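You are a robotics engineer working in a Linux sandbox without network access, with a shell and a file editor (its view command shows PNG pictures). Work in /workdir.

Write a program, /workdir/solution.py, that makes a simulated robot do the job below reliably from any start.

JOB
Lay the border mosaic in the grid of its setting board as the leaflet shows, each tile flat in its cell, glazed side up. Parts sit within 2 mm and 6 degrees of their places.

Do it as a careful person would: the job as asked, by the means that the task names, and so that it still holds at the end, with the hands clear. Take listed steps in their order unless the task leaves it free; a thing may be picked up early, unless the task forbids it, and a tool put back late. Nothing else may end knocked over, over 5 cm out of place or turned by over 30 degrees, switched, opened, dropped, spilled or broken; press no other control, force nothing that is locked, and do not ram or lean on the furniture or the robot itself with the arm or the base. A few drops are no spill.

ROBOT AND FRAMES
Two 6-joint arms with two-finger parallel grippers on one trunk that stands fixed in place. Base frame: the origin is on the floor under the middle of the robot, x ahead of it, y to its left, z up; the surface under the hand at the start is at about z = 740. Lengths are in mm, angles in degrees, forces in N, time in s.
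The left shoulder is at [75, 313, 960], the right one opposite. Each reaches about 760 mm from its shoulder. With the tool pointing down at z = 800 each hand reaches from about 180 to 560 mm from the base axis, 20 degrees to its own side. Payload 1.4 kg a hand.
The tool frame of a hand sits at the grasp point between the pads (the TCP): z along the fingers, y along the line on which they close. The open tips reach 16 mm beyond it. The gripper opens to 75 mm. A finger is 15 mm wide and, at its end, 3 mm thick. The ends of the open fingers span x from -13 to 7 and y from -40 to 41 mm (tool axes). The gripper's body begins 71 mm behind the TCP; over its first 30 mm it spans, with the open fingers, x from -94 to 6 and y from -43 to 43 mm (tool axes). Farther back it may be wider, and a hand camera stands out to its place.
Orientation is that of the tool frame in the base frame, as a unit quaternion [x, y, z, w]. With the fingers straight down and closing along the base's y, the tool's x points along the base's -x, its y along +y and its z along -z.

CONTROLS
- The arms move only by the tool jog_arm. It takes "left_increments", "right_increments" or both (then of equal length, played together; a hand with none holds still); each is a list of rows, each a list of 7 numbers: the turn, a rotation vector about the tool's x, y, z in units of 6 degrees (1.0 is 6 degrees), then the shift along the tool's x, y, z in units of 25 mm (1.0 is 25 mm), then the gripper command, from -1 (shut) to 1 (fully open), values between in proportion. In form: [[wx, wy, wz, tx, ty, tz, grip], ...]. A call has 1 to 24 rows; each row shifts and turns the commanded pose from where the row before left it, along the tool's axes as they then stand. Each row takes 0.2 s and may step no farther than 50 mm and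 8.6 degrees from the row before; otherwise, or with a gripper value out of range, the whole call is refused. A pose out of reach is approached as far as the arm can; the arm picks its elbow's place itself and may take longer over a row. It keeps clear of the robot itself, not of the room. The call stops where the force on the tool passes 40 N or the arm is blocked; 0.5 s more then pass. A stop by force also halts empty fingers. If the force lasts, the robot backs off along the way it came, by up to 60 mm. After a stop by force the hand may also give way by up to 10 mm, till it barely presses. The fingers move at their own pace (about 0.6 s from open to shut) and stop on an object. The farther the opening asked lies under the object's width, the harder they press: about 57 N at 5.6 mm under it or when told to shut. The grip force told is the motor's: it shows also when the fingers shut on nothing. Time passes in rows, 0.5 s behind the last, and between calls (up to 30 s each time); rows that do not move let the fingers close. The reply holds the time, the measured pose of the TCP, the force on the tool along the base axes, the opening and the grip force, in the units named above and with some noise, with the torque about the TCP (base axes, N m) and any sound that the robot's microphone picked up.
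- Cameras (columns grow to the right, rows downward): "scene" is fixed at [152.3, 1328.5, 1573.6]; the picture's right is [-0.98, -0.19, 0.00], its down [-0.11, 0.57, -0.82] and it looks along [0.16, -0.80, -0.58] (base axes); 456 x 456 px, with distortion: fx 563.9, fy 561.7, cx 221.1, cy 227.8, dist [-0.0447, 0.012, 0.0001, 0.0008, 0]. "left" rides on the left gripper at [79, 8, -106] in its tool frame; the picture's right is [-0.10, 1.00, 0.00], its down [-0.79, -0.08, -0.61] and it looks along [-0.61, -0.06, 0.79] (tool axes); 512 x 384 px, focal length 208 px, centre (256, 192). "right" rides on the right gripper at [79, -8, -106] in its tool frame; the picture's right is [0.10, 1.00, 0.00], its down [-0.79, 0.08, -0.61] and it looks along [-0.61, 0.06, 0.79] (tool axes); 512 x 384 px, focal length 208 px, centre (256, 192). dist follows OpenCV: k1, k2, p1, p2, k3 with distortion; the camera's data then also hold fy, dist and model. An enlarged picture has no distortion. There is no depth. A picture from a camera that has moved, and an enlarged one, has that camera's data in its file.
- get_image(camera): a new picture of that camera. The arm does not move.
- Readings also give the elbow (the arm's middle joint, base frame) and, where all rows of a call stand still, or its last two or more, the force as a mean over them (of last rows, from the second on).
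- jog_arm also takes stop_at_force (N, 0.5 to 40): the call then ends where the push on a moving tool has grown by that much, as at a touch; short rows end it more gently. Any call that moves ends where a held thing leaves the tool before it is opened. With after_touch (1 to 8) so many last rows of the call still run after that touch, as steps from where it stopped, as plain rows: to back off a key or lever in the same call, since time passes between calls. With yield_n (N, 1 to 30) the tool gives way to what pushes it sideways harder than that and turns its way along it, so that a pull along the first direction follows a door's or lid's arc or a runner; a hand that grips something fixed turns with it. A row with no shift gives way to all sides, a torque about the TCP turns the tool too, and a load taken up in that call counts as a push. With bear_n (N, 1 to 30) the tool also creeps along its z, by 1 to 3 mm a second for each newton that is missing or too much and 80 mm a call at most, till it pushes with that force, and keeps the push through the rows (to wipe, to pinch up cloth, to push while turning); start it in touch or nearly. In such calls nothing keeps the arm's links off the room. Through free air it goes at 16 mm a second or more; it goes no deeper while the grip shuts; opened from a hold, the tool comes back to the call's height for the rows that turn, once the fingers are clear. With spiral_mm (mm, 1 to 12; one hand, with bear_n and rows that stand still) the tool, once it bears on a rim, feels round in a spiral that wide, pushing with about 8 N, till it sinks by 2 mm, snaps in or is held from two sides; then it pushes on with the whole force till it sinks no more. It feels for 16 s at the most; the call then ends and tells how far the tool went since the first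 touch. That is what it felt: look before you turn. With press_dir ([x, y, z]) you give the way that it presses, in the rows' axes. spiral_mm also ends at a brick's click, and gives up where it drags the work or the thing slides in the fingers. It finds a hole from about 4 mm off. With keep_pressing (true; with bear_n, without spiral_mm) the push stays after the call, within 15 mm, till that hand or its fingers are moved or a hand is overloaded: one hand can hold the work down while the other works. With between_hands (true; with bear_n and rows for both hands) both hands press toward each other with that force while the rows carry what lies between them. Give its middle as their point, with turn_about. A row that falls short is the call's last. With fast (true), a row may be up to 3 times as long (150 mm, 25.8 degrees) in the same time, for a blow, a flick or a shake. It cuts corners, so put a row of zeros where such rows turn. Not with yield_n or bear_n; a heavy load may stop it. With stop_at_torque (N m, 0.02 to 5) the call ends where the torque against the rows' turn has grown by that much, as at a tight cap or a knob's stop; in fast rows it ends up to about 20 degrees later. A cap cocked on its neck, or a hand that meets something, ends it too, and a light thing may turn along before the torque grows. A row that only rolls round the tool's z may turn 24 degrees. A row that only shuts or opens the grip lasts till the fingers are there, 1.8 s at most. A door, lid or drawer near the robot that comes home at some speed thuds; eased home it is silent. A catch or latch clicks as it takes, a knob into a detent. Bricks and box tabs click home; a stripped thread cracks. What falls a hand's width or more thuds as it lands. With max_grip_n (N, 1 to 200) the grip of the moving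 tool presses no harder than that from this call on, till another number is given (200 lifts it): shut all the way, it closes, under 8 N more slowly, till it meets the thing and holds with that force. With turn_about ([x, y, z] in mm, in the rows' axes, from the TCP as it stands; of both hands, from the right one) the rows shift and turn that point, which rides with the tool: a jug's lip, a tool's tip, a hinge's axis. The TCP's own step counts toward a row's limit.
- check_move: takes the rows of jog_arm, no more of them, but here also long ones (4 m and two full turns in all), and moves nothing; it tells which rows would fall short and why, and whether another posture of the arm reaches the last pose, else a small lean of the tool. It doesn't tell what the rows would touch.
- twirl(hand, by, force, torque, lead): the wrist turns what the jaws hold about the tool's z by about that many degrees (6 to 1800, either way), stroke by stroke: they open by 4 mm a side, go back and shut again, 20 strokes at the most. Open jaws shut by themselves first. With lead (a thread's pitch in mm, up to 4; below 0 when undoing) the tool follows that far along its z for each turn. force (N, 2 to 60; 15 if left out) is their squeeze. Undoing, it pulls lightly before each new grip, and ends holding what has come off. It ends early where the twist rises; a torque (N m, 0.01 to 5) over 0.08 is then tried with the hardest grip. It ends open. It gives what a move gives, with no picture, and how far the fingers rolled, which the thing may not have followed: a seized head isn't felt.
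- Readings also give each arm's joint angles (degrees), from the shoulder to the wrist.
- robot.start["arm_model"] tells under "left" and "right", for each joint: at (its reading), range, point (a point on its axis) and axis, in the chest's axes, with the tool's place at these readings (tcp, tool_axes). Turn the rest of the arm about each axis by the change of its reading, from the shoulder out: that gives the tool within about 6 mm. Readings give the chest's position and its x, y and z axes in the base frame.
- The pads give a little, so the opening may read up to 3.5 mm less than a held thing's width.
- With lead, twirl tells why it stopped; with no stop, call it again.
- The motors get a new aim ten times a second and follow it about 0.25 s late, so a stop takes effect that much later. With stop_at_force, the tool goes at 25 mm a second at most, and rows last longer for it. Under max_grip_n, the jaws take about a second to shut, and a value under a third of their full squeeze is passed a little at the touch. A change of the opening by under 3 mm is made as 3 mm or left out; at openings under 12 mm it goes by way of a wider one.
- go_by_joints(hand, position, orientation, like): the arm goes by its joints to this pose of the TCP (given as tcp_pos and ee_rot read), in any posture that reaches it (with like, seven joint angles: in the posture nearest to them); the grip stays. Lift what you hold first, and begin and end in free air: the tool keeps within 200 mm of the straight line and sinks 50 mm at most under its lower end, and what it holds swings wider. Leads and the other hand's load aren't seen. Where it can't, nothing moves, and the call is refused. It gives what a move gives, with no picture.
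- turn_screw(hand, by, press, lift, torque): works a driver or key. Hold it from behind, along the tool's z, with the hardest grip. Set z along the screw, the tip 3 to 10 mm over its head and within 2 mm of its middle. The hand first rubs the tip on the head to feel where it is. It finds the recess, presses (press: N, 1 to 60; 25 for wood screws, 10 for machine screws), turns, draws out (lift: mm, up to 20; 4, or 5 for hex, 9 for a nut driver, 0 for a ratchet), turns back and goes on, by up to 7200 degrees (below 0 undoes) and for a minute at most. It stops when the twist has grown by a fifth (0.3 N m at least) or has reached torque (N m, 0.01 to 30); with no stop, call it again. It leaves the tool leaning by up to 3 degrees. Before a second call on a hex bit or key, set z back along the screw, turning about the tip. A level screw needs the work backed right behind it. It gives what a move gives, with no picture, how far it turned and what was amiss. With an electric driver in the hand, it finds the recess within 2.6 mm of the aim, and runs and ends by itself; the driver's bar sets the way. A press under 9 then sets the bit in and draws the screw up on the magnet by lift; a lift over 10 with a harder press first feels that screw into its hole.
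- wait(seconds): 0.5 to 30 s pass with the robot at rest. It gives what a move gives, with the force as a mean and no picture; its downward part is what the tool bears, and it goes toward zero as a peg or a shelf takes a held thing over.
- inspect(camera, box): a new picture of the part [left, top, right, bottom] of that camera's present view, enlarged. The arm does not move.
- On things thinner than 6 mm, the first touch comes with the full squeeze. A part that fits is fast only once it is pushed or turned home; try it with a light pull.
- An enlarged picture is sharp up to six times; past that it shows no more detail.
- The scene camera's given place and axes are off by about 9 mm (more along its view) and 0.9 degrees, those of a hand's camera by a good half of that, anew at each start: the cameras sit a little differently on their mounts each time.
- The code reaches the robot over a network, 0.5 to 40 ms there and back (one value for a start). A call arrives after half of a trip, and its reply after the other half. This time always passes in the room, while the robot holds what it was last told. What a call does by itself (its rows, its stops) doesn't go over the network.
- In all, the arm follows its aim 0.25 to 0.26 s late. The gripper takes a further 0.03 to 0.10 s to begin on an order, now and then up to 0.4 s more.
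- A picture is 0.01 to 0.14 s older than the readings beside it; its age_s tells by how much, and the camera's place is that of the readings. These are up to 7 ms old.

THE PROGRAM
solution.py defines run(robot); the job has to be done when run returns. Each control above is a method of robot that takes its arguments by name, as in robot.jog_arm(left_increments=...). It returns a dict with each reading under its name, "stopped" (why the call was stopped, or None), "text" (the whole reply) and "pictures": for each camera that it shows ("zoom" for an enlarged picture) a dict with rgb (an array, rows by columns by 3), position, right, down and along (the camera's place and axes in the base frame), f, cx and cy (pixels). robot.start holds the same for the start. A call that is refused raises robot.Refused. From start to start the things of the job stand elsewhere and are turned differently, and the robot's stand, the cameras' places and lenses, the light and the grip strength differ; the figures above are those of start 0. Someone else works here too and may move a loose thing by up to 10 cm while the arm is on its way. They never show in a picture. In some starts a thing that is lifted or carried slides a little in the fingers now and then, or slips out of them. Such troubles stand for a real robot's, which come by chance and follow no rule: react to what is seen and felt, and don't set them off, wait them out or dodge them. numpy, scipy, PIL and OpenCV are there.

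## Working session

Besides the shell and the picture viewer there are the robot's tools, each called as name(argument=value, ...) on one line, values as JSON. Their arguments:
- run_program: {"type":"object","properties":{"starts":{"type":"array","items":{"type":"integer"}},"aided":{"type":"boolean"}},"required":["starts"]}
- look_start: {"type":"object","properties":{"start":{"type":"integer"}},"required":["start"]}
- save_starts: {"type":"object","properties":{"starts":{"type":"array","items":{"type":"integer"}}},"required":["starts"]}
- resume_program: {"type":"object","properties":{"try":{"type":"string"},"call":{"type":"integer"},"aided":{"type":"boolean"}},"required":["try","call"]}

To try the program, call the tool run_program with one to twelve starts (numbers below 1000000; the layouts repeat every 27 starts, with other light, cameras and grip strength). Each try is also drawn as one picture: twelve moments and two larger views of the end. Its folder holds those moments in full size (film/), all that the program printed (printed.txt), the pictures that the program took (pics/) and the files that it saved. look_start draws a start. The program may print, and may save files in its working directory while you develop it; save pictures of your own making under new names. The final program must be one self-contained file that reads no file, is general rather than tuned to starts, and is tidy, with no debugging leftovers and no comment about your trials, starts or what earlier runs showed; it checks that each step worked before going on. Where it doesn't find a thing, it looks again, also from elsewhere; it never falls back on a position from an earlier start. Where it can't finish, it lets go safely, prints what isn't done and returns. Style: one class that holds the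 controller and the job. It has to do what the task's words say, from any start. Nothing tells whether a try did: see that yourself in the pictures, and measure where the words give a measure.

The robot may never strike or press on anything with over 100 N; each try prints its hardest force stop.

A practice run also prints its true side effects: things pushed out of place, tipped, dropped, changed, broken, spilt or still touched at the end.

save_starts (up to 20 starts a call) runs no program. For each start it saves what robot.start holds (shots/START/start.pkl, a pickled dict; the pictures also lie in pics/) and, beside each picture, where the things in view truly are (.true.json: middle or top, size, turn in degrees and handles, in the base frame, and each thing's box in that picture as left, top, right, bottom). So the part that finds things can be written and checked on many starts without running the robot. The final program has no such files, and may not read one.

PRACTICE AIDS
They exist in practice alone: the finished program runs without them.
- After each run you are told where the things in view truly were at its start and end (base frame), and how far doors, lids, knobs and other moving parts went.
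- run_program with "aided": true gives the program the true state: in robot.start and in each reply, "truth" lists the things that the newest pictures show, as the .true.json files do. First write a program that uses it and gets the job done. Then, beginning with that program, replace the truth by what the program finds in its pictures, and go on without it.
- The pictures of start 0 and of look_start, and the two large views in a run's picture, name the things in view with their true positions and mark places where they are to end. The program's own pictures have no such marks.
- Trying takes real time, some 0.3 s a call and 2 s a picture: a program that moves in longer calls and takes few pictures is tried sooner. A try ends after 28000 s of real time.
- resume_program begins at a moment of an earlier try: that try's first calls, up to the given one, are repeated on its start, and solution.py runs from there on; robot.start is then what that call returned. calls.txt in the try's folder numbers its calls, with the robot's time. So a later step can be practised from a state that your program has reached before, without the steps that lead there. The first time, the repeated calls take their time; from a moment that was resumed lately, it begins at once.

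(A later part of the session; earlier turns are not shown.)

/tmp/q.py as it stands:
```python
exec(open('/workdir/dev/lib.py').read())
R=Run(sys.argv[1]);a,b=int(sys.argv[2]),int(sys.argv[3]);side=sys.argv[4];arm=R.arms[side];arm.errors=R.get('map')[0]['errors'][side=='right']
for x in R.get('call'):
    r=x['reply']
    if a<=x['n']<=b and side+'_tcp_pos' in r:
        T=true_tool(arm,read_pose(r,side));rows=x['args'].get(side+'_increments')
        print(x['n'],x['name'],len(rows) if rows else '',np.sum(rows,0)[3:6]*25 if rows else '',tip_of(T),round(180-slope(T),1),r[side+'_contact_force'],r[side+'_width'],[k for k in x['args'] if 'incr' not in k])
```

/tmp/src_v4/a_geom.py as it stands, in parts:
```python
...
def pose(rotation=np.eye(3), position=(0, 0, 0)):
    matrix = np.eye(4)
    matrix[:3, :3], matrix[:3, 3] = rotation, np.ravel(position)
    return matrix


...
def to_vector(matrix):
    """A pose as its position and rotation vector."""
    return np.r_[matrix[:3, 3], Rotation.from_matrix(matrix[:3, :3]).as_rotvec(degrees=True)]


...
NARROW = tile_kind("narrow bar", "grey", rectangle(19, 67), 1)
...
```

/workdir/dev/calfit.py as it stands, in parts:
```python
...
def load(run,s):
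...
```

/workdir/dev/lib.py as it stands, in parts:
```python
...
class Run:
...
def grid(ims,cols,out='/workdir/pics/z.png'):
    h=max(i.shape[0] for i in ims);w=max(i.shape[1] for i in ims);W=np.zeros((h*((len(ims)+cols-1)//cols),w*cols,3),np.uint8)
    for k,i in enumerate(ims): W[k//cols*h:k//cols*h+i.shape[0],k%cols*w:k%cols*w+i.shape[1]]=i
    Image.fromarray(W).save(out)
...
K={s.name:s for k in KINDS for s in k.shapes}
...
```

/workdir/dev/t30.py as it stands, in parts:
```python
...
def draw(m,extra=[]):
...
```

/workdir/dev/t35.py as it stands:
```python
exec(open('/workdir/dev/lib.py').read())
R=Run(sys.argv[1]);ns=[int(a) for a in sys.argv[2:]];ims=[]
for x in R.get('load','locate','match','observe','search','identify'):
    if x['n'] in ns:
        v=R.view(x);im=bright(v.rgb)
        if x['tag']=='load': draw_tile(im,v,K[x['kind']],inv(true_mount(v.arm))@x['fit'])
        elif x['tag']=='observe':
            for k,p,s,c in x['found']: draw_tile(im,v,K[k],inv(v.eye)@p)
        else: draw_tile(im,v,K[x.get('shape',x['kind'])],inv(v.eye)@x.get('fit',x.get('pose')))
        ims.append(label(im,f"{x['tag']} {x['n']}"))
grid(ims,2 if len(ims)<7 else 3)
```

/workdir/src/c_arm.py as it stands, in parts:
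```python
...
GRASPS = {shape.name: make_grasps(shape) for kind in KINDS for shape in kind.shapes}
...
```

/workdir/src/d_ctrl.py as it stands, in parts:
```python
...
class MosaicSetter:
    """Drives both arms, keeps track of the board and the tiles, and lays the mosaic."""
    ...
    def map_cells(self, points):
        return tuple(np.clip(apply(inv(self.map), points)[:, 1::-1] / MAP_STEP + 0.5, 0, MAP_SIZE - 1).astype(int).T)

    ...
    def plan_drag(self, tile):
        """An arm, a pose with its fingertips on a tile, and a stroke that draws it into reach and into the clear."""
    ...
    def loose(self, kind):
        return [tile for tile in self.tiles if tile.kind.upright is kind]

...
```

View /workdir/pics/z.png

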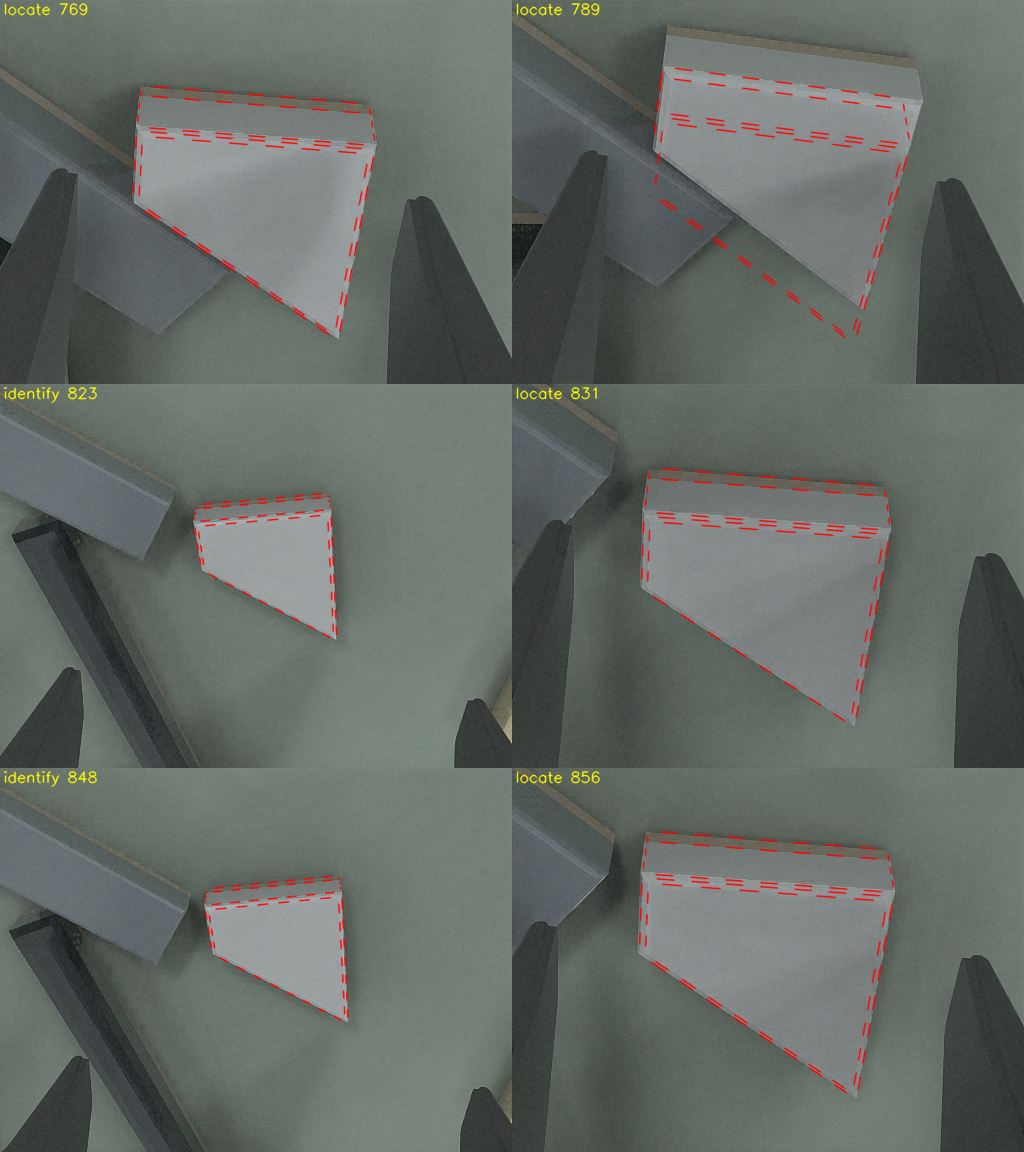

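```bash
cd /workdir && python3 /tmp/q.py 024_start12 142 162 left | cut -c1-170; python3 /tmp/q.py 024_start12 446 463 left | cut -c1-170;  python3 /tmp/q.py 024_start12 500 516 left | cut -c1-170; grep -h "DRAG" runs/02*/log.txt runs/01[5-9]*/log.txt | awk '{print $5}' | sort | uniq -c
```

```text
143 jog_arm 23 [176.74 168.58 114.56] [740.75 464.01 771.66] 44.2 [1.8, -1.4, 1.9] 40.0 []
144 wait   [740.84 464.03 771.19] 44.3 [3.6, 0.7, 0.3] 40.0 ['seconds']
146 jog_arm 3 [ 3.61 10.03 -1.6 ] [749.88 472.72 784.84] 45.6 [-0.1, 0.7, 0.9] 40.0 []
147 wait   [749.36 472.72 784.14] 45.6 [1.5, 0.1, 0.7] 40.0 ['seconds']
148 wait   [749.27 472.72 783.88] 45.4 [2.0, -0.4, 1.8] 40.0 ['seconds']
150 jog_arm 1 [0. 0. 0.] [749.47 472.61 782.04] 45.6 [2.0, 0.1, 0.1] 0.0 []
151 jog_arm 3 [ -1.76 -20.6   17.42] [746.42 469.68 759.65] 45.2 [-2.2, 0.5, 1.6] 0.0 []
152 jog_arm 8 [0. 0. 0.] [751.4  470.7  751.05] 47.1 [-2.1, -1.1, 2.6] 0.0 ['bear_n', 'press_dir', 'keep_pressing']
153 jog_arm 8 [0. 0. 0.] [755.24 472.15 749.74] 48.6 [-3.9, -0.7, 5.6] 0.0 ['bear_n', 'press_dir', 'keep_pressing']
154 jog_arm 8 [0. 0. 0.] [756.21 472.17 749.53] 49.2 [-2.2, -0.2, 6.5] 0.0 ['bear_n', 'press_dir', 'keep_pressing']
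155 jog_arm 24 [ 63.13 -77.   -80.38] [647.96 499.33 736.89] 53.8 [6.6, -1.3, 4.9] 0.0 ['bear_n', 'press_dir', 'keep_pressing']
156 jog_arm 4 [  8.93 -14.37 -15.05] [626.48 503.76 736.47] 54.5 [6.2, -1.2, 5.6] 0.0 ['bear_n', 'press_dir', 'keep_pressing']
157 jog_arm 6 [ 10.85  -9.31 -11.98] [608.56 510.85 735.54] 54.5 [1.6, -2.2, 7.9] 0.0 ['bear_n', 'press_dir', 'keep_pressing']
158 jog_arm 3 [ -0.46  15.7  -12.5 ] [598.13 513.09 739.04] 50.5 [2.5, 0.8, 1.0] 0.0 []
159 jog_arm 23 [-160.14  -30.93 -167.94] [555.96 495.94 828.41] 12.9 [3.8, 1.9, -1.7] 75.0 []
160 wait   [560.27 497.67 832.88] 14.1 [2.1, -0.1, -0.8] 75.0 ['seconds']
161 wait   [560.38 497.78 832.79] 14.1 [2.6, 0.1, -1.6] 75.0 ['seconds']
447 jog_arm 24 [212.19 172.46 116.27] [747.26 464.44 770.11] 43.8 [6.0, 0.6, -0.6] 40.0 []
448 wait   [748.57 464.84 771.4 ] 44.3 [9.9, 1.8, -2.7] 40.0 ['seconds']
449 wait   [748.57 464.84 771.5 ] 44.3 [9.6, 1.8, -2.8] 40.0 ['seconds']
451 jog_arm 1 [0. 0. 0.] [750.86 464.88 776.88] 45.3 [1.1, 0.1, 0.4] 0.0 []
452 jog_arm 3 [  7.17 -13.46  16.42] [751.3  472.09 755.43] 44.9 [-7.0, -1.7, 1.3] 0.0 []
453 jog_arm 8 [0. 0. 0.] [759.03 473.93 750.64] 47.2 [-2.3, -0.8, 3.7] 0.0 ['bear_n', 'press_dir', 'keep_pressing']
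454 jog_arm 8 [0. 0. 0.] [762.42 473.9  749.82] 48.4 [-3.0, -1.7, 5.9] 0.0 ['bear_n', 'press_dir', 'keep_pressing']
455 jog_arm 8 [0. 0. 0.] [764.32 474.2  749.62] 49.0 [-3.2, -0.8, 5.4] 0.0 ['bear_n', 'press_dir', 'keep_pressing']
456 jog_arm 24 [-40.09 -84.83 -86.59] [648.64 442.87 738.02] 53.0 [6.0, 1.9, 2.4] 0.0 ['bear_n', 'press_dir', 'keep_pressing']
457 jog_arm 4 [ -7.18 -15.45 -15.77] [628.02 436.76 736.8 ] 53.8 [5.6, 1.5, 3.5] 0.0 ['bear_n', 'press_dir', 'keep_pressing']
458 jog_arm 4 [-2.35 -6.56 -8.07] [617.78 434.53 736.57] 53.9 [5.9, 1.0, 4.5] 0.0 ['bear_n', 'press_dir', 'keep_pressing']
459 jog_arm 3 [  0.44  15.59 -12.65] [607.62 432.25 738.84] 49.6 [1.6, 1.1, 1.6] 0.0 []
460 jog_arm 23 [-153.81  -18.48 -159.26] [573.12 421.93 835.99] 14.5 [5.4, 1.5, 1.6] 74.6 []
461 wait   [574.05 422.34 835.43] 14.6 [5.9, 1.8, 0.5] 74.6 ['seconds']
462 wait   [573.93 422.34 835.4 ] 14.5 [5.3, 1.0, 1.4] 74.6 ['seconds']
501 jog_arm 24 [209.69 172.47 110.53] [743.44 484.32 780.95] 45.0 [9.1, 1.4, -1.3] 39.6 []
502 wait   [742.74 484.11 778.74] 44.7 [3.5, 0.4, -0.8] 39.6 ['seconds']
503 wait   [742.64 484.11 778.64] 44.7 [4.4, 1.1, -0.4] 39.6 ['seconds']
505 jog_arm 1 [0. 0. 0.] [743.56 483.67 778.57] 44.7 [1.1, -0.3, -0.6] 0.0 []
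506 jog_arm 3 [ -1.61 -16.46  16.93] [743.96 481.49 760.05] 45.7 [-0.1, -0.4, 1.3] 0.0 []
507 jog_arm 8 [0. 0. 0.] [748.77 482.74 750.65] 47.5 [-2.8, -1.2, 4.3] 0.0 ['bear_n', 'press_dir', 'keep_pressing']
508 jog_arm 8 [0. 0. 0.] [753.33 483.44 750.06] 49.3 [-1.2, 0.0, 5.7] 0.0 ['bear_n', 'press_dir', 'keep_pressing']
509 jog_arm 8 [0. 0. 0.] [755.02 483.54 749.51] 50.0 [-4.6, -1.0, 5.9] 0.0 ['bear_n', 'press_dir', 'keep_pressing']
510 jog_arm 8 [0. 0. 0.] [756.09 484.37 750.19] 50.4 [3.8, 1.1, 5.6] 0.0 ['bear_n', 'press_dir', 'keep_pressing']
511 jog_arm 21 [-15.25 -75.06 -80.55] [658.78 456.4  746.64] 55.3 [3.3, 1.5, 6.6] 0.0 ['bear_n', 'press_dir', 'keep_pressing']
512 jog_arm 4 [ 0.61 -6.72 -8.57] [641.54 454.4  738.15] 53.1 [6.0, 0.8, 3.8] 0.0 ['bear_n', 'press_dir', 'keep_pressing']
513 jog_arm 3 [ -0.03  15.36 -12.92] [630.87 451.79 739.47] 49.0 [5.1, 0.7, -0.2] 0.0 []
514 jog_arm 22 [-141.65  -41.89 -148.52] [582.39 440.07 836.73] 26.1 [-3.6, -1.0, 0.7] 75.0 []
515 wait   [582.39 440.07 837.03] 26.1 [-2.5, -1.1, -0.2] 75.0 ['seconds']
    138 0.00
     12 20.00
     13 35.00
      4 45.00
      1 50.00
```

```bash
cd /workdir && grep -v "line up\|ribs \|rub to\|load\|check_move\|touch\|hypo\|match\|locate\|-- adv\|gripped\|RELEASE" runs/024_start12/log.txt | cut -c1-140 | awk '$1>1284' | head -150
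```

```text
1287 1465.3 TILE wide bar [363.53 184.71 738.16   4.39] (3.5, 0, 64)
1357 1517.5 LAID wide bar [-0.9   0.43  2.33  0.34  2.82  0.48] [2.72 1.54 1.93 3.11] 0.50
1358 1519.9    SEAT [ 1.32 13.99  0.  ] [ 1.09 -0.45  0.  ]
1372 1536.6 LAID wide bar [ 0.31 -0.15 -0.98 -0.16 -0.03 -0.1 ] [-0.89 -0.88 -1.06 -1.07] 0.57
1375 1541.7 TILE wide bar [473.37 446.46 738.16  26.33] (3.5, 0, 64)
1418 1576.9 LAID wide bar [ 0.05  0.11 -0.84 -0.18  0.07 -0.2 ] [-0.72 -0.75 -0.95 -0.92] 0.57
1422 1585.8 TILE narrow bar [ 366.11 -211.96  738.16    0.  ] None
1427 1585.8 FERRY right 0 3.50 64.00 [311.17 -35.7  739.4    0.     0.     0.  ]
1448 1616.7 TILE narrow bar [310.44 -34.19 738.16   0.  ] (3.5, 0, 64)
1499 1656.7 LAID narrow bar [-0.17  0.26 -0.71  0.01 -0.27 -0.5 ] [-0.75 -0.68 -0.66 -0.73] 0.52
1503 1665.5 TILE narrow bar [ 501.05 -218.43  738.16   40.93] None
1504 1665.5 FERRY right 0 3.50 64.00 [311.17 -35.7  739.4    0.     0.    10.93]
1527 1698.4 TILE narrow bar [308.68 -35.36 738.16   9.1 ] (3.5, 0, 64)
1568 1735.6 LAID narrow bar [  2.72  -0.09   2.69   0.11 -11.7    0.12] [1.01 4.25 4.36 1.12] 0.51
1569 1738.0    SEAT [-1.15 -2.04  0.  ] [-2.77  0.09  0.  ]
1584 1757.4 LAID narrow bar [-1.03 -0.22 -0.94 -0.38  4.7   0.08] [-0.08 -1.39 -1.8  -0.49] 0.56
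1587 1763.4 TILE narrow bar [563.4  559.49 738.16 168.26] None
1587 1763.4 FERRY left 30 3.50 64.00 [428.94 497.15 739.4    0.     0.   168.26]
1605 1786.1 TILE narrow bar [427.52 496.94 738.16 168.26] (3.5, 0, 64)
1685 1849.5 LAID narrow bar [  2.69  -0.28   1.49   0.25 -16.9    0.44] [-0.94  3.71  3.92 -0.73] 0.47
1686 1853.7    SEAT [-2.24 -6.79  0.  ] [ 2.95 -0.31  0.  ]
1699 1868.7 LAID narrow bar [ 0.17  0.46  2.39 -0.4  -8.45  0.21] [1.45 3.8  3.33 0.99] 0.50
1700 1872.9    SEAT [-0.02 -4.88  0.  ] [0.19 0.46 0.  ]
1718 1896.2 LAID narrow bar [ 0.11 -0.99 -1.53 -0.03 -4.6   0.16] [-2.15 -0.86 -0.91 -2.19] 0.53
1765 1949.5 TILE narrow bar [459.42 -86.3  738.16 140.97] None
1765 1949.5 TROUBLE Trouble a narrow bar is out of reach
1768 1953.2 TILE narrow bar [459.45 -87.06 738.16 140.97] None
1768 1953.2 TROUBLE Trouble a narrow bar is out of reach
1771 1956.7 TROUBLE Trouble a narrow bar is out of reach
1774 1960.2 TILE narrow bar [459.31 -86.98 738.16 136.43] None
1774 1960.2 TROUBLE Trouble a narrow bar is out of reach
1777 1963.9 TILE narrow bar [459.3  -87.15 738.16 140.97] None
1777 1963.9 TROUBLE Trouble a narrow bar is out of reach
1780 1967.5 DRAG right 0.00 [-38.64  10.35   0.  ]
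1794 1994.5 TILE narrow bar [415.54 -77.33 738.16 140.97] (3.5, 10, 64)
1880 2062.6 LAID narrow bar [  2.72   0.56   0.16   1.63 -14.7   -0.19] [-2.78  1.28  3.11 -0.95] 0.50
1881 2065.5    SEAT [-1.77 -0.39  0.  ] [2.81 0.58 0.  ]
1895 2082.6 LAID narrow bar [-0.74 -0.36 -1.35  0.17  0.34  0.05] [-1.4  -1.49 -1.3  -1.2 ] 0.50
1899 2092.8 TILE pencil [590.35  89.53 738.16 106.12] None
1899 2092.8 FERRY left 30 3.50 12.00 [357.47 125.41 739.4    0.     0.    76.12]
1924 2125.6 TILE pencil [356.57 112.78 738.16  75.8 ] (6.5, 0, 12)
2071 2233.1 LAID pencil [-3.6   0.36  1.39  0.67  1.75  0.29] [ 3.42 -0.79 -0.65  3.56] 0.62
2072 2236.2    SEAT [3.13 0.11 0.  ] [ 3.6  -0.39  0.  ]
2086 2254.3 LAID pencil [ 0.6   0.07 -1.21  0.51 -0.26 -0.01] [-1.58 -0.96 -0.85 -1.47] 0.63
2090 2264.2 TILE pencil [ 429.39 -149.3   738.16   51.98] None
2091 2264.2 FERRY right 0 3.50 12.00 [311.17 -35.7  739.4    0.     0.    81.98]
2114 2298.6 TILE pencil [312.95 -31.05 738.16  82.3 ] (6.5, 0, 12)
2234 2392.9 LAID pencil [-3.77 -0.09  1.52  0.45  1.79  0.  ] [ 3.63 -0.69 -0.59  3.72] 0.58
2235 2396.1    SEAT [ 1.47 -0.    0.  ] [3.77 0.09 0.  ]
2249 2414.9 LAID pencil [ 0.56 -0.21 -0.6   0.18  0.03 -0.1 ] [-0.59 -0.66 -0.62 -0.55] 0.60
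2252 2423.2 TILE pencil [622.6  330.73 738.16  84.46] None
2252 2423.2 DRAG left 20.00 [-106.07  106.07    0.  ]
2266 2450.3 TROUBLE Trouble the pencil isn't where it was
2269 2455.5 SEARCH pencil [516.53 439.8  738.16] pencil [621.53 343.8  738.16  86.63] 0.85
2273 2460.8 FOUND pencil [631.97 342.56 737.29] 85.75 2.53 1.34
2273 2460.8    truth ('pencil tile', [498.0, 220.0, 769.0], 90.0, 0, [762.0, 776.0])
2273 2460.8 TILE pencil [631.17 342.55 738.16  85.75] None
2273 2460.8 DRAG left 20.00 [-129.9   75.     0. ]
2287 2494.6 SEARCH pencil [501.27 417.55 738.16] pencil [445.77 398.05 738.16 114.78] 0.91
2290 2499.1 FOUND pencil [445.47 397.2  737.11] 115.85 0.35 1.46
2290 2499.1    truth ('wide bar tile', [458.0, 277.0, 767.0], -90.0, 0, [762.0, 773.0])
2290 2499.1 TILE pencil [445.06 397.16 738.16 115.85] (6.5, 0, 12)
2326 2534.9 LAID pencil [ 0.22 -0.59 -0.9  -0.13  0.13 -0.15] [-0.72 -1.04 -1.07 -0.75] 0.59
2330 2542.8 TILE pencil [686.51 126.   738.16 119.12] None
2330 2542.8 DRAG left 35.00 [-75.  129.9   0. ]
2345 2574.9 TILE pencil [590.26 264.19 738.16 121.28] (6.5, 10, 12)
2414 2634.3 LAID pencil [ 1.87 -0.27  2.01  0.98  1.81  0.11] [ 4.08 -0.27 -0.06  4.29] 0.60
2415 2638.1    SEAT [-4.87 -0.08  0.  ] [ 1.87 -0.28  0.  ]
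2429 2655.7 LAID pencil [-10.78  -8.88   2.94   0.79  -0.97 -10.87] [1.77 3.92 4.1  1.96] 0.49
2430 2675.7    SEAT [38.85 -0.29  0.  ] [-12.04 -21.09   0.  ]
2446 2700.8 LAID pencil [ 2.63 -3.3   5.74  4.41 -0.7  -0.17] [4.44 6.11 7.04 5.36] 0.32
2446 2700.8 TROUBLE Trouble the pencil isn't at its cell
2449 2720.7 SEARCH pencil [512.95  83.1  738.16] pencil [519.02  65.57 764.16  90.96] 0.35
2452 2726.0 SEARCH pencil [587.95 158.1  738.16] pencil [520.29  68.91 764.16  90.96] 0.50
2455 2731.5 FOUND pencil [521.92 100.1  764.71] 89.97 12.24 0.56
2458 2737.1 SEARCH pencil [437.95   8.1  738.16] pencil [427.99  83.15 773.36  90.96] 0.30
2461 2742.6 SEARCH pencil [587.95   8.1  738.16] pencil on its side [523.07  61.58 762.16  88.68] 0.28
2464 2748.0 SEARCH pencil [437.95 158.1  738.16] pencil [500.58 222.05 770.36  88.8 ] 0.35
2464 2748.0 TROUBLE Trouble a pencil has gone missing
2498 2784.1 TROUBLE Trouble no pencil was found
2502 2790.7 SEARCH pencil [471.99  73.45 738.16] pencil [516.13  66.45 764.16  93.13] 0.44
2505 2795.5 FOUND pencil on its side [524.91  63.   767.32] -89.01 10.92 0.68
2508 2800.5 SEARCH pencil [546.99 148.45 738.16] pencil on its side [507.37 219.93 773.36 -89.65] 0.35
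2511 2805.6 SEARCH pencil [396.99  -1.55 738.16] pencil [ 280.41 -164.22  738.16   88.8 ] 0.45
2515 2811.5 FOUND pencil upside down [ 278.31 -172.9   739.25] 90.17 2.78 0.58
2519 2818.8 SEARCH pencil [546.99  -1.55 738.16] pencil on its side [517.66  61.56 764.16  90.84] 0.28
2522 2824.0 SEARCH pencil [396.99 148.45 738.16] pencil [278.6   65.04 738.16  90.96] 0.44
2526 2829.6 FOUND pencil upside down [273.27  80.19 738.17] 90.07 0.61 0.53
2526 2829.6 TROUBLE Trouble a pencil has gone missing
2529 2835.3 SEARCH pencil [471.42 233.45 738.16] pencil [512.44 102.63 769.14  93.13] 0.43
2532 2840.3 FOUND pencil on its side [523.02  76.63 761.42] 90.31 38.49 0.78
2535 2845.7 SEARCH pencil [546.42 308.45 738.16] pencil [507.98 228.35 773.36  90.96] 0.38
2538 2850.7 FOUND pencil upside down [510.69 217.73 772.64] 90.97 3.40 0.82
2541 2855.6 SEARCH pencil [396.42 158.45 738.16] pencil [279.42  63.95 738.16  90.96] 0.44
2545 2861.2 FOUND pencil upside down [273.27  79.33 739.28] 90.13 0.69 0.51
2549 2868.1 SEARCH pencil [546.42 158.45 738.16] pencil [432.71  93.15 773.36  88.8 ] 0.34
2552 2873.5 SEARCH pencil [396.42 308.45 738.16] pencil [424.44 227.66 771.66  90.96] 0.33
2552 2873.5 TROUBLE Trouble a pencil has gone missing
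2602 2925.2 TROUBLE Trouble no pencil was found
2606 2931.6 SEARCH pencil [471.99  73.45 738.16] pencil [516.07  66.46 764.16  93.13] 0.51
2609 2936.0 FOUND pencil on its side [525.5   90.01 766.53] -90.10 10.58 0.57
2612 2941.1 SEARCH pencil [546.99 148.45 738.16] pencil [504.95 218.5  773.36  90.96] 0.37
2615 2946.2 SEARCH pencil [396.99  -1.55 738.16] pencil [ 280.13 -164.84  738.16   88.8 ] 0.45
2619 2952.1 FOUND pencil upside down [ 278.01 -185.95  739.11] 90.38 3.78 0.62
2623 2959.5 SEARCH pencil [546.99  -1.55 738.16] pencil on its side [517.89  61.12 763.72  90.84] 0.27
2626 2964.8 SEARCH pencil [396.99 148.45 738.16] pencil [279.52  58.06 738.16  90.96] 0.44
2630 2970.6 FOUND pencil upside down [273.03  73.28 738.39] 90.07 1.19 0.53
2630 2970.6 TROUBLE Trouble a pencil has gone missing
2633 2976.5 SEARCH pencil [471.42 233.45 738.16] pencil [512.44 101.16 769.14  93.13] 0.45
2636 2981.7 FOUND pencil on its side [523.01  63.77 762.88] 90.23 38.82 0.87
2639 2987.1 SEARCH pencil [546.42 308.45 738.16] pencil [508.72 228.58 773.36  90.96] 0.38
2642 2992.6 SEARCH pencil [396.42 158.45 738.16] pencil [279.4   70.53 738.16  90.96] 0.44
2646 2998.3 FOUND pencil upside down [272.37  86.51 739.72] 89.97 0.65 0.50
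2650 3005.1 SEARCH pencil [546.42 158.45 738.16] pencil [509.32 217.91 773.36  90.96] 0.38
2654 3011.1 SEARCH pencil [396.42 308.45 738.16] pencil [424.43 227.45 771.47  90.96] 0.33
2654 3011.1 TROUBLE Trouble a pencil has gone missing
2691 3051.1 TROUBLE Trouble no pencil was found
2694 3055.8 SEARCH pencil [471.99  73.45 738.16] pencil [517.41  65.69 764.16  93.13] 0.44
2697 3060.9 FOUND pencil [523.5   63.74 763.84] 90.62 11.93 0.70
2700 3066.1 SEARCH pencil [546.99 148.45 738.16] pencil on its side [506.35 218.27 773.36 -89.65] 0.34
2703 3071.5 SEARCH pencil [396.99  -1.55 738.16] pencil [ 281.59 -164.55  738.16   88.8 ] 0.44
2707 3077.6 FOUND pencil upside down [ 278.05 -162.89  740.48] 90.06 3.38 0.58
2710 3084.2 SEARCH pencil [546.99  -1.55 738.16] pencil on its side [518.66  59.53 764.16  93.  ] 0.29
2713 3089.4 SEARCH pencil [396.99 148.45 738.16] pencil [279.3   55.33 738.16  90.96] 0.44
2717 3094.9 FOUND pencil upside down [273.12  70.64 738.65] 90.32 2.77 0.52
2717 3094.9 TROUBLE Trouble a pencil has gone missing
2720 3100.5 SEARCH pencil [471.42 233.45 738.16] pencil [512.47 102.63 769.14  93.13] 0.42
2724 3106.5 FOUND pencil on its side [523.06  77.89 761.31] 90.34 38.26 0.71
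2727 3111.9 SEARCH pencil [546.42 308.45 738.16] pencil [508.37 230.65 773.36  90.96] 0.37
2730 3117.0 SEARCH pencil [396.42 158.45 738.16] pencil [279.42  65.45 738.16  90.96] 0.44
2734 3122.6 FOUND pencil upside down [272.94  81.09 741.87] 90.13 1.19 0.58
2738 3129.4 SEARCH pencil [546.42 158.45 738.16] pencil [511.13 218.94 773.36  90.96] 0.39
2742 3136.0 FOUND pencil upside down [511.38 219.73 771.58] 90.66 2.82 0.83
2745 3140.6 SEARCH pencil [396.42 308.45 738.16] pencil [424.41 226.16 771.47  90.96] 0.32
2745 3140.6 TROUBLE Trouble a pencil has gone missing
2799 3200.2 TROUBLE Trouble no pencil was found
2803 3206.7 SEARCH pencil [471.99  73.45 738.16] pencil [516.02  66.46 764.16  90.96] 0.48
2806 3212.1 FOUND pencil [523.75  58.69 763.7 ] 90.35 12.04 0.65
2809 3217.2 SEARCH pencil [546.99 148.45 738.16] pencil [504.76 218.35 772.59  90.96] 0.36
2812 3222.7 SEARCH pencil [396.99  -1.55 738.16] pencil [ 279.03 -165.58  738.16   88.8 ] 0.45
2816 3229.2 FOUND pencil upside down [ 278.76 -186.39  739.94] 90.30 1.96 0.66
2820 3237.1 SEARCH pencil [546.99  -1.55 738.16] pencil on its side [515.05  62.54 764.16  88.68] 0.27
2823 3242.7 SEARCH pencil [396.99 148.45 738.16] pencil [279.62  52.33 738.16  90.96] 0.43
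2827 3248.6 FOUND pencil upside down [273.16  65.67 738.93] 90.17 0.74 0.57
2827 3248.6 TROUBLE Trouble a pencil has gone missing
2830 3254.7 SEARCH pencil [471.42 233.45 738.16] pencil [512.44 102.67 769.14  93.13] 0.44
2833 3259.7 FOUND pencil upside down [523.76  68.48 762.6 ] 90.74 6.25 0.85
2836 3265.1 SEARCH pencil [546.42 308.45 738.16] pencil [507.99 231.38 773.36  90.96] 0.38
2839 3270.4 SEARCH pencil [396.42 158.45 738.16] pencil [279.42  65.45 738.16  90.96] 0.44
2843 3276.3 FOUND pencil upside down [272.64  79.69 736.36] 89.98 0.73 0.55
```

```bash
cd /workdir && cp -r src /tmp/src_v5 && cat dev/lib.py | head -60; cat dev/sim.py | head -70
```

```text
import glob,pickle,json,time,sys
for f in sorted(glob.glob('/workdir/src/[a-c]_*.py')): exec(compile(open(f).read(),f,'exec'))
np.set_printoptions(precision=2,suppress=True,linewidth=200)
def mkview(c): return Record(rgb=c['rgb'].astype(np.float32),f=c['f'],centre=np.array([c['cx'],c['cy']]),read=camera_pose(c))
from PIL import Image
class Run:
    def __init__(s,name):
        s.dir=glob.glob(f'/workdir/runs/{name}')[0];d=pickle.load(open(s.dir+'/notes.pkl','rb'));s.start=d['start'];s.notes=d['notes']
        fs=sorted([f for f in glob.glob(s.dir+'/pics/*.png') if not f.split('/')[-1].startswith('000')],key=lambda f:int(f.split('/')[-1].split('_')[0]))
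        s.file=dict(zip([x['n'] for x in s.notes if x['tag']=='call' and x['name'] in('get_image','inspect')],fs))
        s.arms={k:make_arm(s.start,k) for k in('left','right')}
    def get(s,*tags): return [x for x in s.notes if x['tag'] in tags]
    def view(s,x):
        d=x['view'] if 'view' in x else x
        v=Record(**d,rgb=np.array(Image.open(s.file[d['n']]).convert('RGB')).astype(np.float32),arm=s.arms[d['side']]);v.arm.errors=v.errors;v.blocked=gripper_mask(v,.5 if v.f>210 else 2);return v
def bright(rgb,k=1):
    im=(255*(np.clip(rgb,0,255)/255)**.7).astype(np.uint8)
    return im if k==1 else cv2.resize(im,None,fx=k,fy=k,interpolation=cv2.INTER_CUBIC if k>1 else cv2.INTER_AREA)
def grid(ims,cols,out='/workdir/pics/z.png'):
    h=max(i.shape[0] for i in ims);w=max(i.shape[1] for i in ims);W=np.zeros((h*((len(ims)+cols-1)//cols),w*cols,3),np.uint8)
    for k,i in enumerate(ims): W[k//cols*h:k//cols*h+i.shape[0],k%cols*w:k%cols*w+i.shape[1]]=i
    Image.fromarray(W).save(out)
def label(im,t,y=14): cv2.putText(im,str(t),(3,y),0,.5,(255,255,0),1,cv2.LINE_AA);return im
def draw_tile(im,v,kind,seen,k=1,col=(255,0,0)):
    P,D,H=tile_edges(kind,v,seen)
    for p,d,h in zip(P,D,H):
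        a,b=(project(v,apply(seen,[p-d*h*.5,p+d*h*.5]))*k-.5)*16
        cv2.line(im,tuple(int(x) for x in a),tuple(int(x) for x in b),col,1,cv2.LINE_AA,4)
    return im
PAL=dict(table=(0,110,0),board=(120,100,100),rib=(255,100,0),white=(255,255,255),yellow=(255,255,0),blue=(0,80,255),grey=(0,255,255),black=(0,0,0))
def paint(m):
    im=np.full(m['table'].shape+(3,),(255,0,255),np.uint8)
    for k in m: im[m[k]]=PAL.get(k,(150,75,0))
    return im
K={s.name:s for k in KINDS for s in k.shapes}
_view=Run.view
def _v(s,x):
    d=x['view'] if 'view' in x else x
    if len(d['errors'])==12: d['errors']=np.r_[d['errors'],0,0]
    v=_view(s,x);v.blocked=v.blocked|silhouette(v,TRUNK_POINTS);return v
Run.view=_v
def log(*a): pass
def note(*a,**k): pass
exec(compile(open('/workdir/src/d_ctrl.py').read(),'d_ctrl','exec'))
def setter(R,x):
    m=MosaicSetter(Record(start=R.start));m.arms=[R.arms['left'],R.arms['right']];m.hands=m.arms[:];m.layer=m.arms[0]
    m.board,m.map,m.relief=x['board'],x['map'],x['relief'].astype(float)
    for c,t in zip(m.cells,x['cells']): c.tile=t
    m.tiles=[Record(kind=K[k],pose=p,range=300) for k,p in x['tiles']]
    for a,c in zip(m.arms,x['colours']): a.table_colour=c
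    return m
exec(open('/workdir/dev/t30.py').read().split("if __name__")[0])
import copy
RUNS={0:'012_start0',1:'016_start1',2:'016_start2',3:'016_start3',4:'015_start4',5:'016_start5',6:'017_start6',7:'017_start7',8:'017_start8',9:'011_start9',10:'022_start10',11:'017_start11',12:'023_start12',13:'017_start13'}
def trunk(arm,tool):
    x,y,z=apply(tool,arm.wrist);return x>252 or abs(y)>520 or tool[2,3]>850
def simulate(name,seed,verbose=False):
    R=Run(name);m=from_map(R);m.clear_of_trunk=trunk;rng=np.random.default_rng(seed);ev=[]
    if seed:
        m.board=shift(*rng.normal(0,6,2))@m.board@turn('z',rng.normal(0,1.5))
        small=[t for t in m.tiles if t.kind is not PENCIL];ks=[t.kind for t in small];rng.shuffle(ks)
        for t,k in zip(small,ks): t.kind=k
        for t in m.tiles:
            for _ in range(30):
                p=shift(*rng.normal(0,25,2))@t.pose@turn('z',rng.uniform(0,360))
                if m.room(apply(p,t.kind.rim),t).min()>8: t.pose=p;break
    start=[(t.kind,t.pose.copy(),(255,255,255)) for t in m.tiles];held=[None]
    noise=lambda s,a:shift(*rng.normal(0,s,2))@turn('z',rng.normal(0,a))
    m.look_from=lambda *a:False;m.survey=lambda e:None
    def pick(arm,tile,g): m.forget(tile);held[0]=tile;ev.append(f'{arm.side[0]}{g.lean}')
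    def put_down(arm,place): m.tiles.append(Record(kind=held[0].kind,pose=level(place,m.table_z)@noise(2,1.5),range=np.inf));ev.append('F')
    def lay(tile,way): m.forget(tile);way.cell.tile=way.target;way.cell.seated=True;ev.append(f'L{way.grasp.lean}/{way.grasp.height:.0f}');ev.append('|')
    def drag(tile):
        m.failed_picks.append(tile.pose[:3,3]);arm,tool,stroke=m.plan_drag(tile);tile.pose=shift(*stroke*rng.uniform(.9,1.15))@tile.pose@noise(2,3);ev.append(f'D{arm.side[0]}{180-slope(tool):.0f}')
    m.pick,m.put_down,m.lay,m.drag=pick,put_down,lay,drag
    bad=[];t0=time.process_time()
    for kind in KINDS:
        cells=[c for c in m.cells if c.kind is kind];n=0
        while m.loose(kind) and any(c.tile is None for c in cells):
            n+=1
            if n>5*len(cells)+4: bad.append((kind.name,[t.pose[:2,3].round() for t in m.loose(kind)]));break
            try: m.checked={};m.fetch(kind)
            except Trouble as e: ev.append('!'+str(e))
    print(name,seed,'BAD' if bad else 'ok',bad or '','F',ev.count('F'),'D',sum(e[0]=='D' for e in ev),'lean>0',sum(e[0]=='L' and not e.startswith('L0') for e in ev),'lean>20',sum(e[0]=='L' and abs(int(e[1:].split('/')[0]))>20 for e in ev),'cpu',round(time.process_time()-t0),flush=True)
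    if verbose: print(' '.join(ev));grid([draw(m,start)],1)
    return m
if __name__=='__main__':
    ns=[int(a) for a in sys.argv[1].split(',')] if sys.argv[1]!='all' else list(RUNS)
    for seed in eval(sys.argv[2]):
        for n in ns: simulate(RUNS[n],seed,len(sys.argv)>3)
```

```bash
cd /workdir && cat dev/t30.py | head -40; cat >> dev/lib.py <<'EOF'
import io,zlib
class _U(pickle.Unpickler):
    def find_class(s,mod,name): return super().find_class(mod,name)
    def persistent_load(s,p): return K[p[1]] if p[0]=='shape' else GRASPS[p[1]][p[2]]
def state(R,n):
    d=pickle.load(open(R.dir+'/notes.pkl','rb'));m=MosaicSetter(Record(start=R.start));m.__dict__.update(_U(io.BytesIO(zlib.decompress(d['states'][n]))).load());return m
EOF
cat > dev/t41.py <<'EOF'
exec(open('/workdir/dev/sim.py').read().split("if __name__=='__main__':\n    ns")[0])
R=Run('024_start12');m=state(R,1765);m.clear_of_trunk=trunk
for t in m.tiles: print(t.kind.name,to_vector(t.pose),t.range)
t=m.loose(NARROW)[0];print(m.relief[m.map_cells(t.pose[None,:3,3])])
grid([draw(m,[])],1)
try: print(m.plan_drag(t))
except Trouble as e: print(e)
EOF
python3 dev/t41.py
```

```text
exec(open('/workdir/dev/lib.py').read())
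def from_map(R):
    x=R.get('map')[0]
    m=setter(R,dict(board=x['board'],map=x['map'],relief=x['relief'],cells=[None]*20,tiles=x['tiles'],colours=[None,None]))
    for a,e in zip(m.arms,x['errors']): a.errors=e if len(e)==14 else np.r_[e,0,0]
    m.bare=x['bare'];m.clear_of_trunk=lambda arm,tool:(lambda x,y,z:x>230 or abs(y)>500)(*apply(tool,arm.wrist))
    m.layer=m.nearest_hand(m.board[:3,3]);return m
def draw(m,extra=[]):
    X,Y=np.meshgrid(np.arange(900,0,-1.5),np.arange(900,-700,-1.5),indexing='ij');P=np.c_[X.ravel(),Y.ravel(),np.full(X.size,m.table_z)]
    c=m.map_cells(P);im=np.zeros(X.shape+(3,),np.uint8);im[...,1]=m.bare[c].reshape(X.shape)*110;im[...,0]=np.clip(m.relief[c].reshape(X.shape),0,200)
    px=lambda p:np.int32(np.c_[(900-p[:,1])/1.5,(900-p[:,0])/1.5])
    cv2.polylines(im,[px(apply(m.board,at_height(rectangle(*BOARD),0)))],True,(255,128,0),1)
    for t in m.tiles: cv2.fillConvexPoly(im,px(apply(t.pose,t.kind.foot)),PAL[t.kind.colour])
    for k,p,col in extra: cv2.polylines(im,[px(apply(p,k.foot))],True,col,1)
    for a in m.arms:
        for r in(430,490,560): cv2.circle(im,tuple(int(v) for v in px(a.base[None])[0]),int(r/1.5),(120,120,255),1)
    return im
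if __name__=='__main__':
    R=Run(sys.argv[1]);m=from_map(R)
    t=min(m.tiles,key=lambda t:norm(t.pose[:2,3]-[250,-340]))
    pl=list(m.free_places(t));print(len(pl),{tuple(p[:2,3].round()) for p in pl})
    print(m.plan_ferry(t,m.ways_to_lay(t.kind)))
    grid([draw(m,[(t.kind,p,(255,255,255)) for p in pl[::12]])],1)
pencil [677.08 131.08 738.16   0.     0.   121.28] 442.9599982675952
pencil [ 423.   -148.35  738.16    0.      0.     49.81] 266.50496677054497
pencil [622.6  330.73 738.16   0.     0.    84.46] 189.84856089620052
pencil [587.71  89.57 738.16   0.     0.   106.12] 382.9123981426753
narrow bar [459.42 -86.3  738.16   0.     0.   140.97] 235.20846572378935
[0.]
a narrow bar is out of reach
```

View /workdir/pics/z.png

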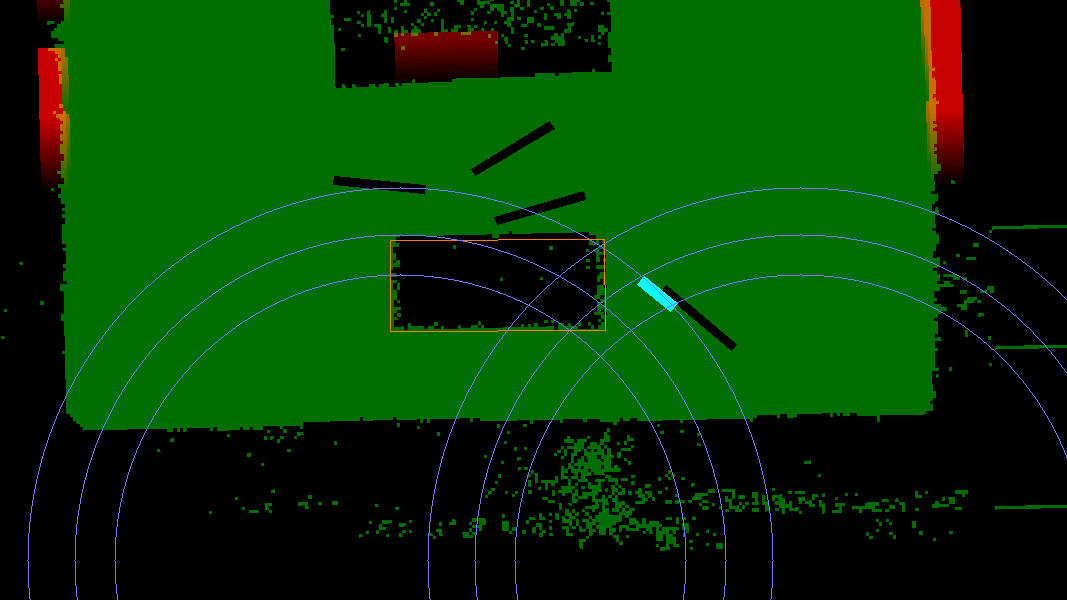

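```bash
cd /workdir && awk '$1>=2446 && $1<=2640' runs/024_start12/log.txt | grep "hypo\|FOUND" | awk '$1==2455||$1==2505||$1==2532||$1==2636' | cut -c1-170; python3 dev/t35.py 024_start12 2452 2455 2502 2505 2532 2636
```

```text
2455 2731.5       hypo pencil 0 0.22 0.01 0.44 2.43 0.56 [ -0.39  -4.62  26.54 -12.21   0.85  -0.9 ]
2455 2731.5       hypo pencil 0 0.22 0.01 0.44 2.25 0.56 [ -0.3   -4.26  26.97 -12.3    0.34  -0.53]
2455 2731.5       hypo pencil on its side 0 0.20 0.06 0.47 1.33 0.50 [-2.03 -2.19 23.18 -0.64 -0.75 -6.06]
2455 2731.5       hypo pencil on its side 0 0.20 0.06 0.41 0.83 0.43 [ 3.02  2.11 25.17 26.66 -2.46 -5.37]
2455 2731.5       hypo pencil on its side 180 0.20 0.06 0.48 1.11 0.51 [-2.36  3.91 25.35 10.23  0.4  -5.99]
2455 2731.5       hypo pencil on its side 180 0.20 0.06 0.46 2.85 0.49 [  0.78   5.58  19.15 -18.35   1.8   -5.78]
2455 2731.5       hypo pencil upside down 0 0.15 0.01 0.41 2.97 0.49 [ 1.22  3.66 28.97  1.15  0.29 -2.9 ]
2455 2731.5       hypo pencil upside down 0 0.15 0.01 0.41 2.97 0.49 [ 1.22  3.66 28.97  1.15  0.29 -2.9 ]
2455 2731.5 FOUND pencil [521.92 100.1  764.71] 89.97 12.24 0.56
2505 2795.5       hypo pencil 0 0.25 0.05 0.47 1.02 0.64 [  0.04  -0.08  25.69 -11.9   -0.43   1.81]
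2505 2795.5       hypo pencil 0 0.25 0.05 0.41 7.01 0.52 [-4.18 -7.26 14.99 27.75  1.3   0.47]
2505 2795.5       hypo pencil on its side 0 0.27 0.06 0.62 4.83 0.68 [ -3.1   -6.76  29.15 -10.9    0.56   0.7 ]
2505 2795.5       hypo pencil on its side 0 0.27 0.06 0.62 4.83 0.68 [ -3.1   -6.76  29.15 -10.9    0.56   0.7 ]
2505 2795.5       hypo pencil on its side 180 0.27 0.06 0.35 3.64 0.42 [ 3.08  7.2  28.05  2.73 -0.28  0.35]
2505 2795.5       hypo pencil on its side 180 0.27 0.06 0.35 3.64 0.42 [ 3.08  7.2  28.05  2.73 -0.28  0.35]
2505 2795.5       hypo pencil upside down 0 0.20 0.01 0.29 1.81 0.40 [-1.27 -3.38 30.39  8.14 -2.16  1.37]
2505 2795.5       hypo pencil upside down 0 0.20 0.01 0.29 1.81 0.40 [-1.27 -3.38 30.39  8.14 -2.16  1.37]
2505 2795.5 FOUND pencil on its side [524.91  63.   767.32] -89.01 10.92 0.68
2532 2840.3       hypo pencil 0 0.26 0.08 0.16 1.07 0.35 [-0.55 -1.1  30.9   1.58 -1.47  0.71]
2532 2840.3       hypo pencil 0 0.26 0.08 0.30 0.07 0.49 [-2.89  1.62 31.73 -8.77 -5.71 -4.04]
2532 2840.3       hypo pencil on its side 0 0.24 0.16 0.60 2.10 0.72 [  1.26   0.26  21.9  -12.24  -0.09   0.07]
2532 2840.3       hypo pencil on its side 0 0.24 0.16 0.60 2.14 0.72 [  1.25   0.21  21.95 -12.42  -0.06   0.09]
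2532 2840.3       hypo pencil on its side 180 0.24 0.16 0.62 9.80 0.56 [-3.87 -4.98 12.2  -1.51  0.51 -0.18]
2532 2840.3       hypo pencil on its side 180 0.24 0.16 0.65 1.35 0.78 [-0.62  2.76 23.25 38.49  0.24 -0.13]
2532 2840.3       hypo pencil upside down 0 0.23 0.00 0.54 0.28 0.66 [-0.7  -2.99 24.39 -5.52  1.23 -1.15]
2532 2840.3       hypo pencil upside down 0 0.23 0.00 0.54 0.28 0.66 [-0.7  -2.99 24.39 -5.52  1.23 -1.15]
2532 2840.3 FOUND pencil on its side [523.02  76.63 761.42] 90.31 38.49 0.78
2636 2981.7       hypo pencil 0 0.23 0.08 0.46 0.09 0.64 [-0.46 -2.02 24.43 -6.62 -0.4  -0.16]
2636 2981.7       hypo pencil 0 0.23 0.08 0.74 9.55 0.74 [-6.   -7.89 12.45 29.08  0.14 -0.66]
2636 2981.7       hypo pencil on its side 0 0.28 0.15 0.60 9.49 0.56 [-4.39 -5.6  12.51 -2.39  0.64 -0.63]
2636 2981.7       hypo pencil on its side 0 0.28 0.15 0.73 0.11 0.87 [-1.63  2.79 24.71 38.82  0.34 -0.78]
2636 2981.7       hypo pencil on its side 180 0.28 0.15 0.64 1.91 0.77 [ 1.42  3.69 20.09  9.37 -0.65 -0.61]
2636 2981.7       hypo pencil on its side 180 0.28 0.15 0.63 1.74 0.76 [  1.38  -0.06  22.26 -23.47  -0.76  -1.02]
2636 2981.7       hypo pencil upside down 0 0.21 0.00 0.71 0.67 0.82 [-1.07 -2.   25.   -6.28  0.37 -0.57]
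2636 2981.7       hypo pencil upside down 0 0.21 0.00 0.63 0.85 0.73 [-1.74  1.07 24.85 32.81  0.43 -0.95]
2636 2981.7 FOUND pencil on its side [523.01  63.77 762.88] 90.23 38.82 0.87
```

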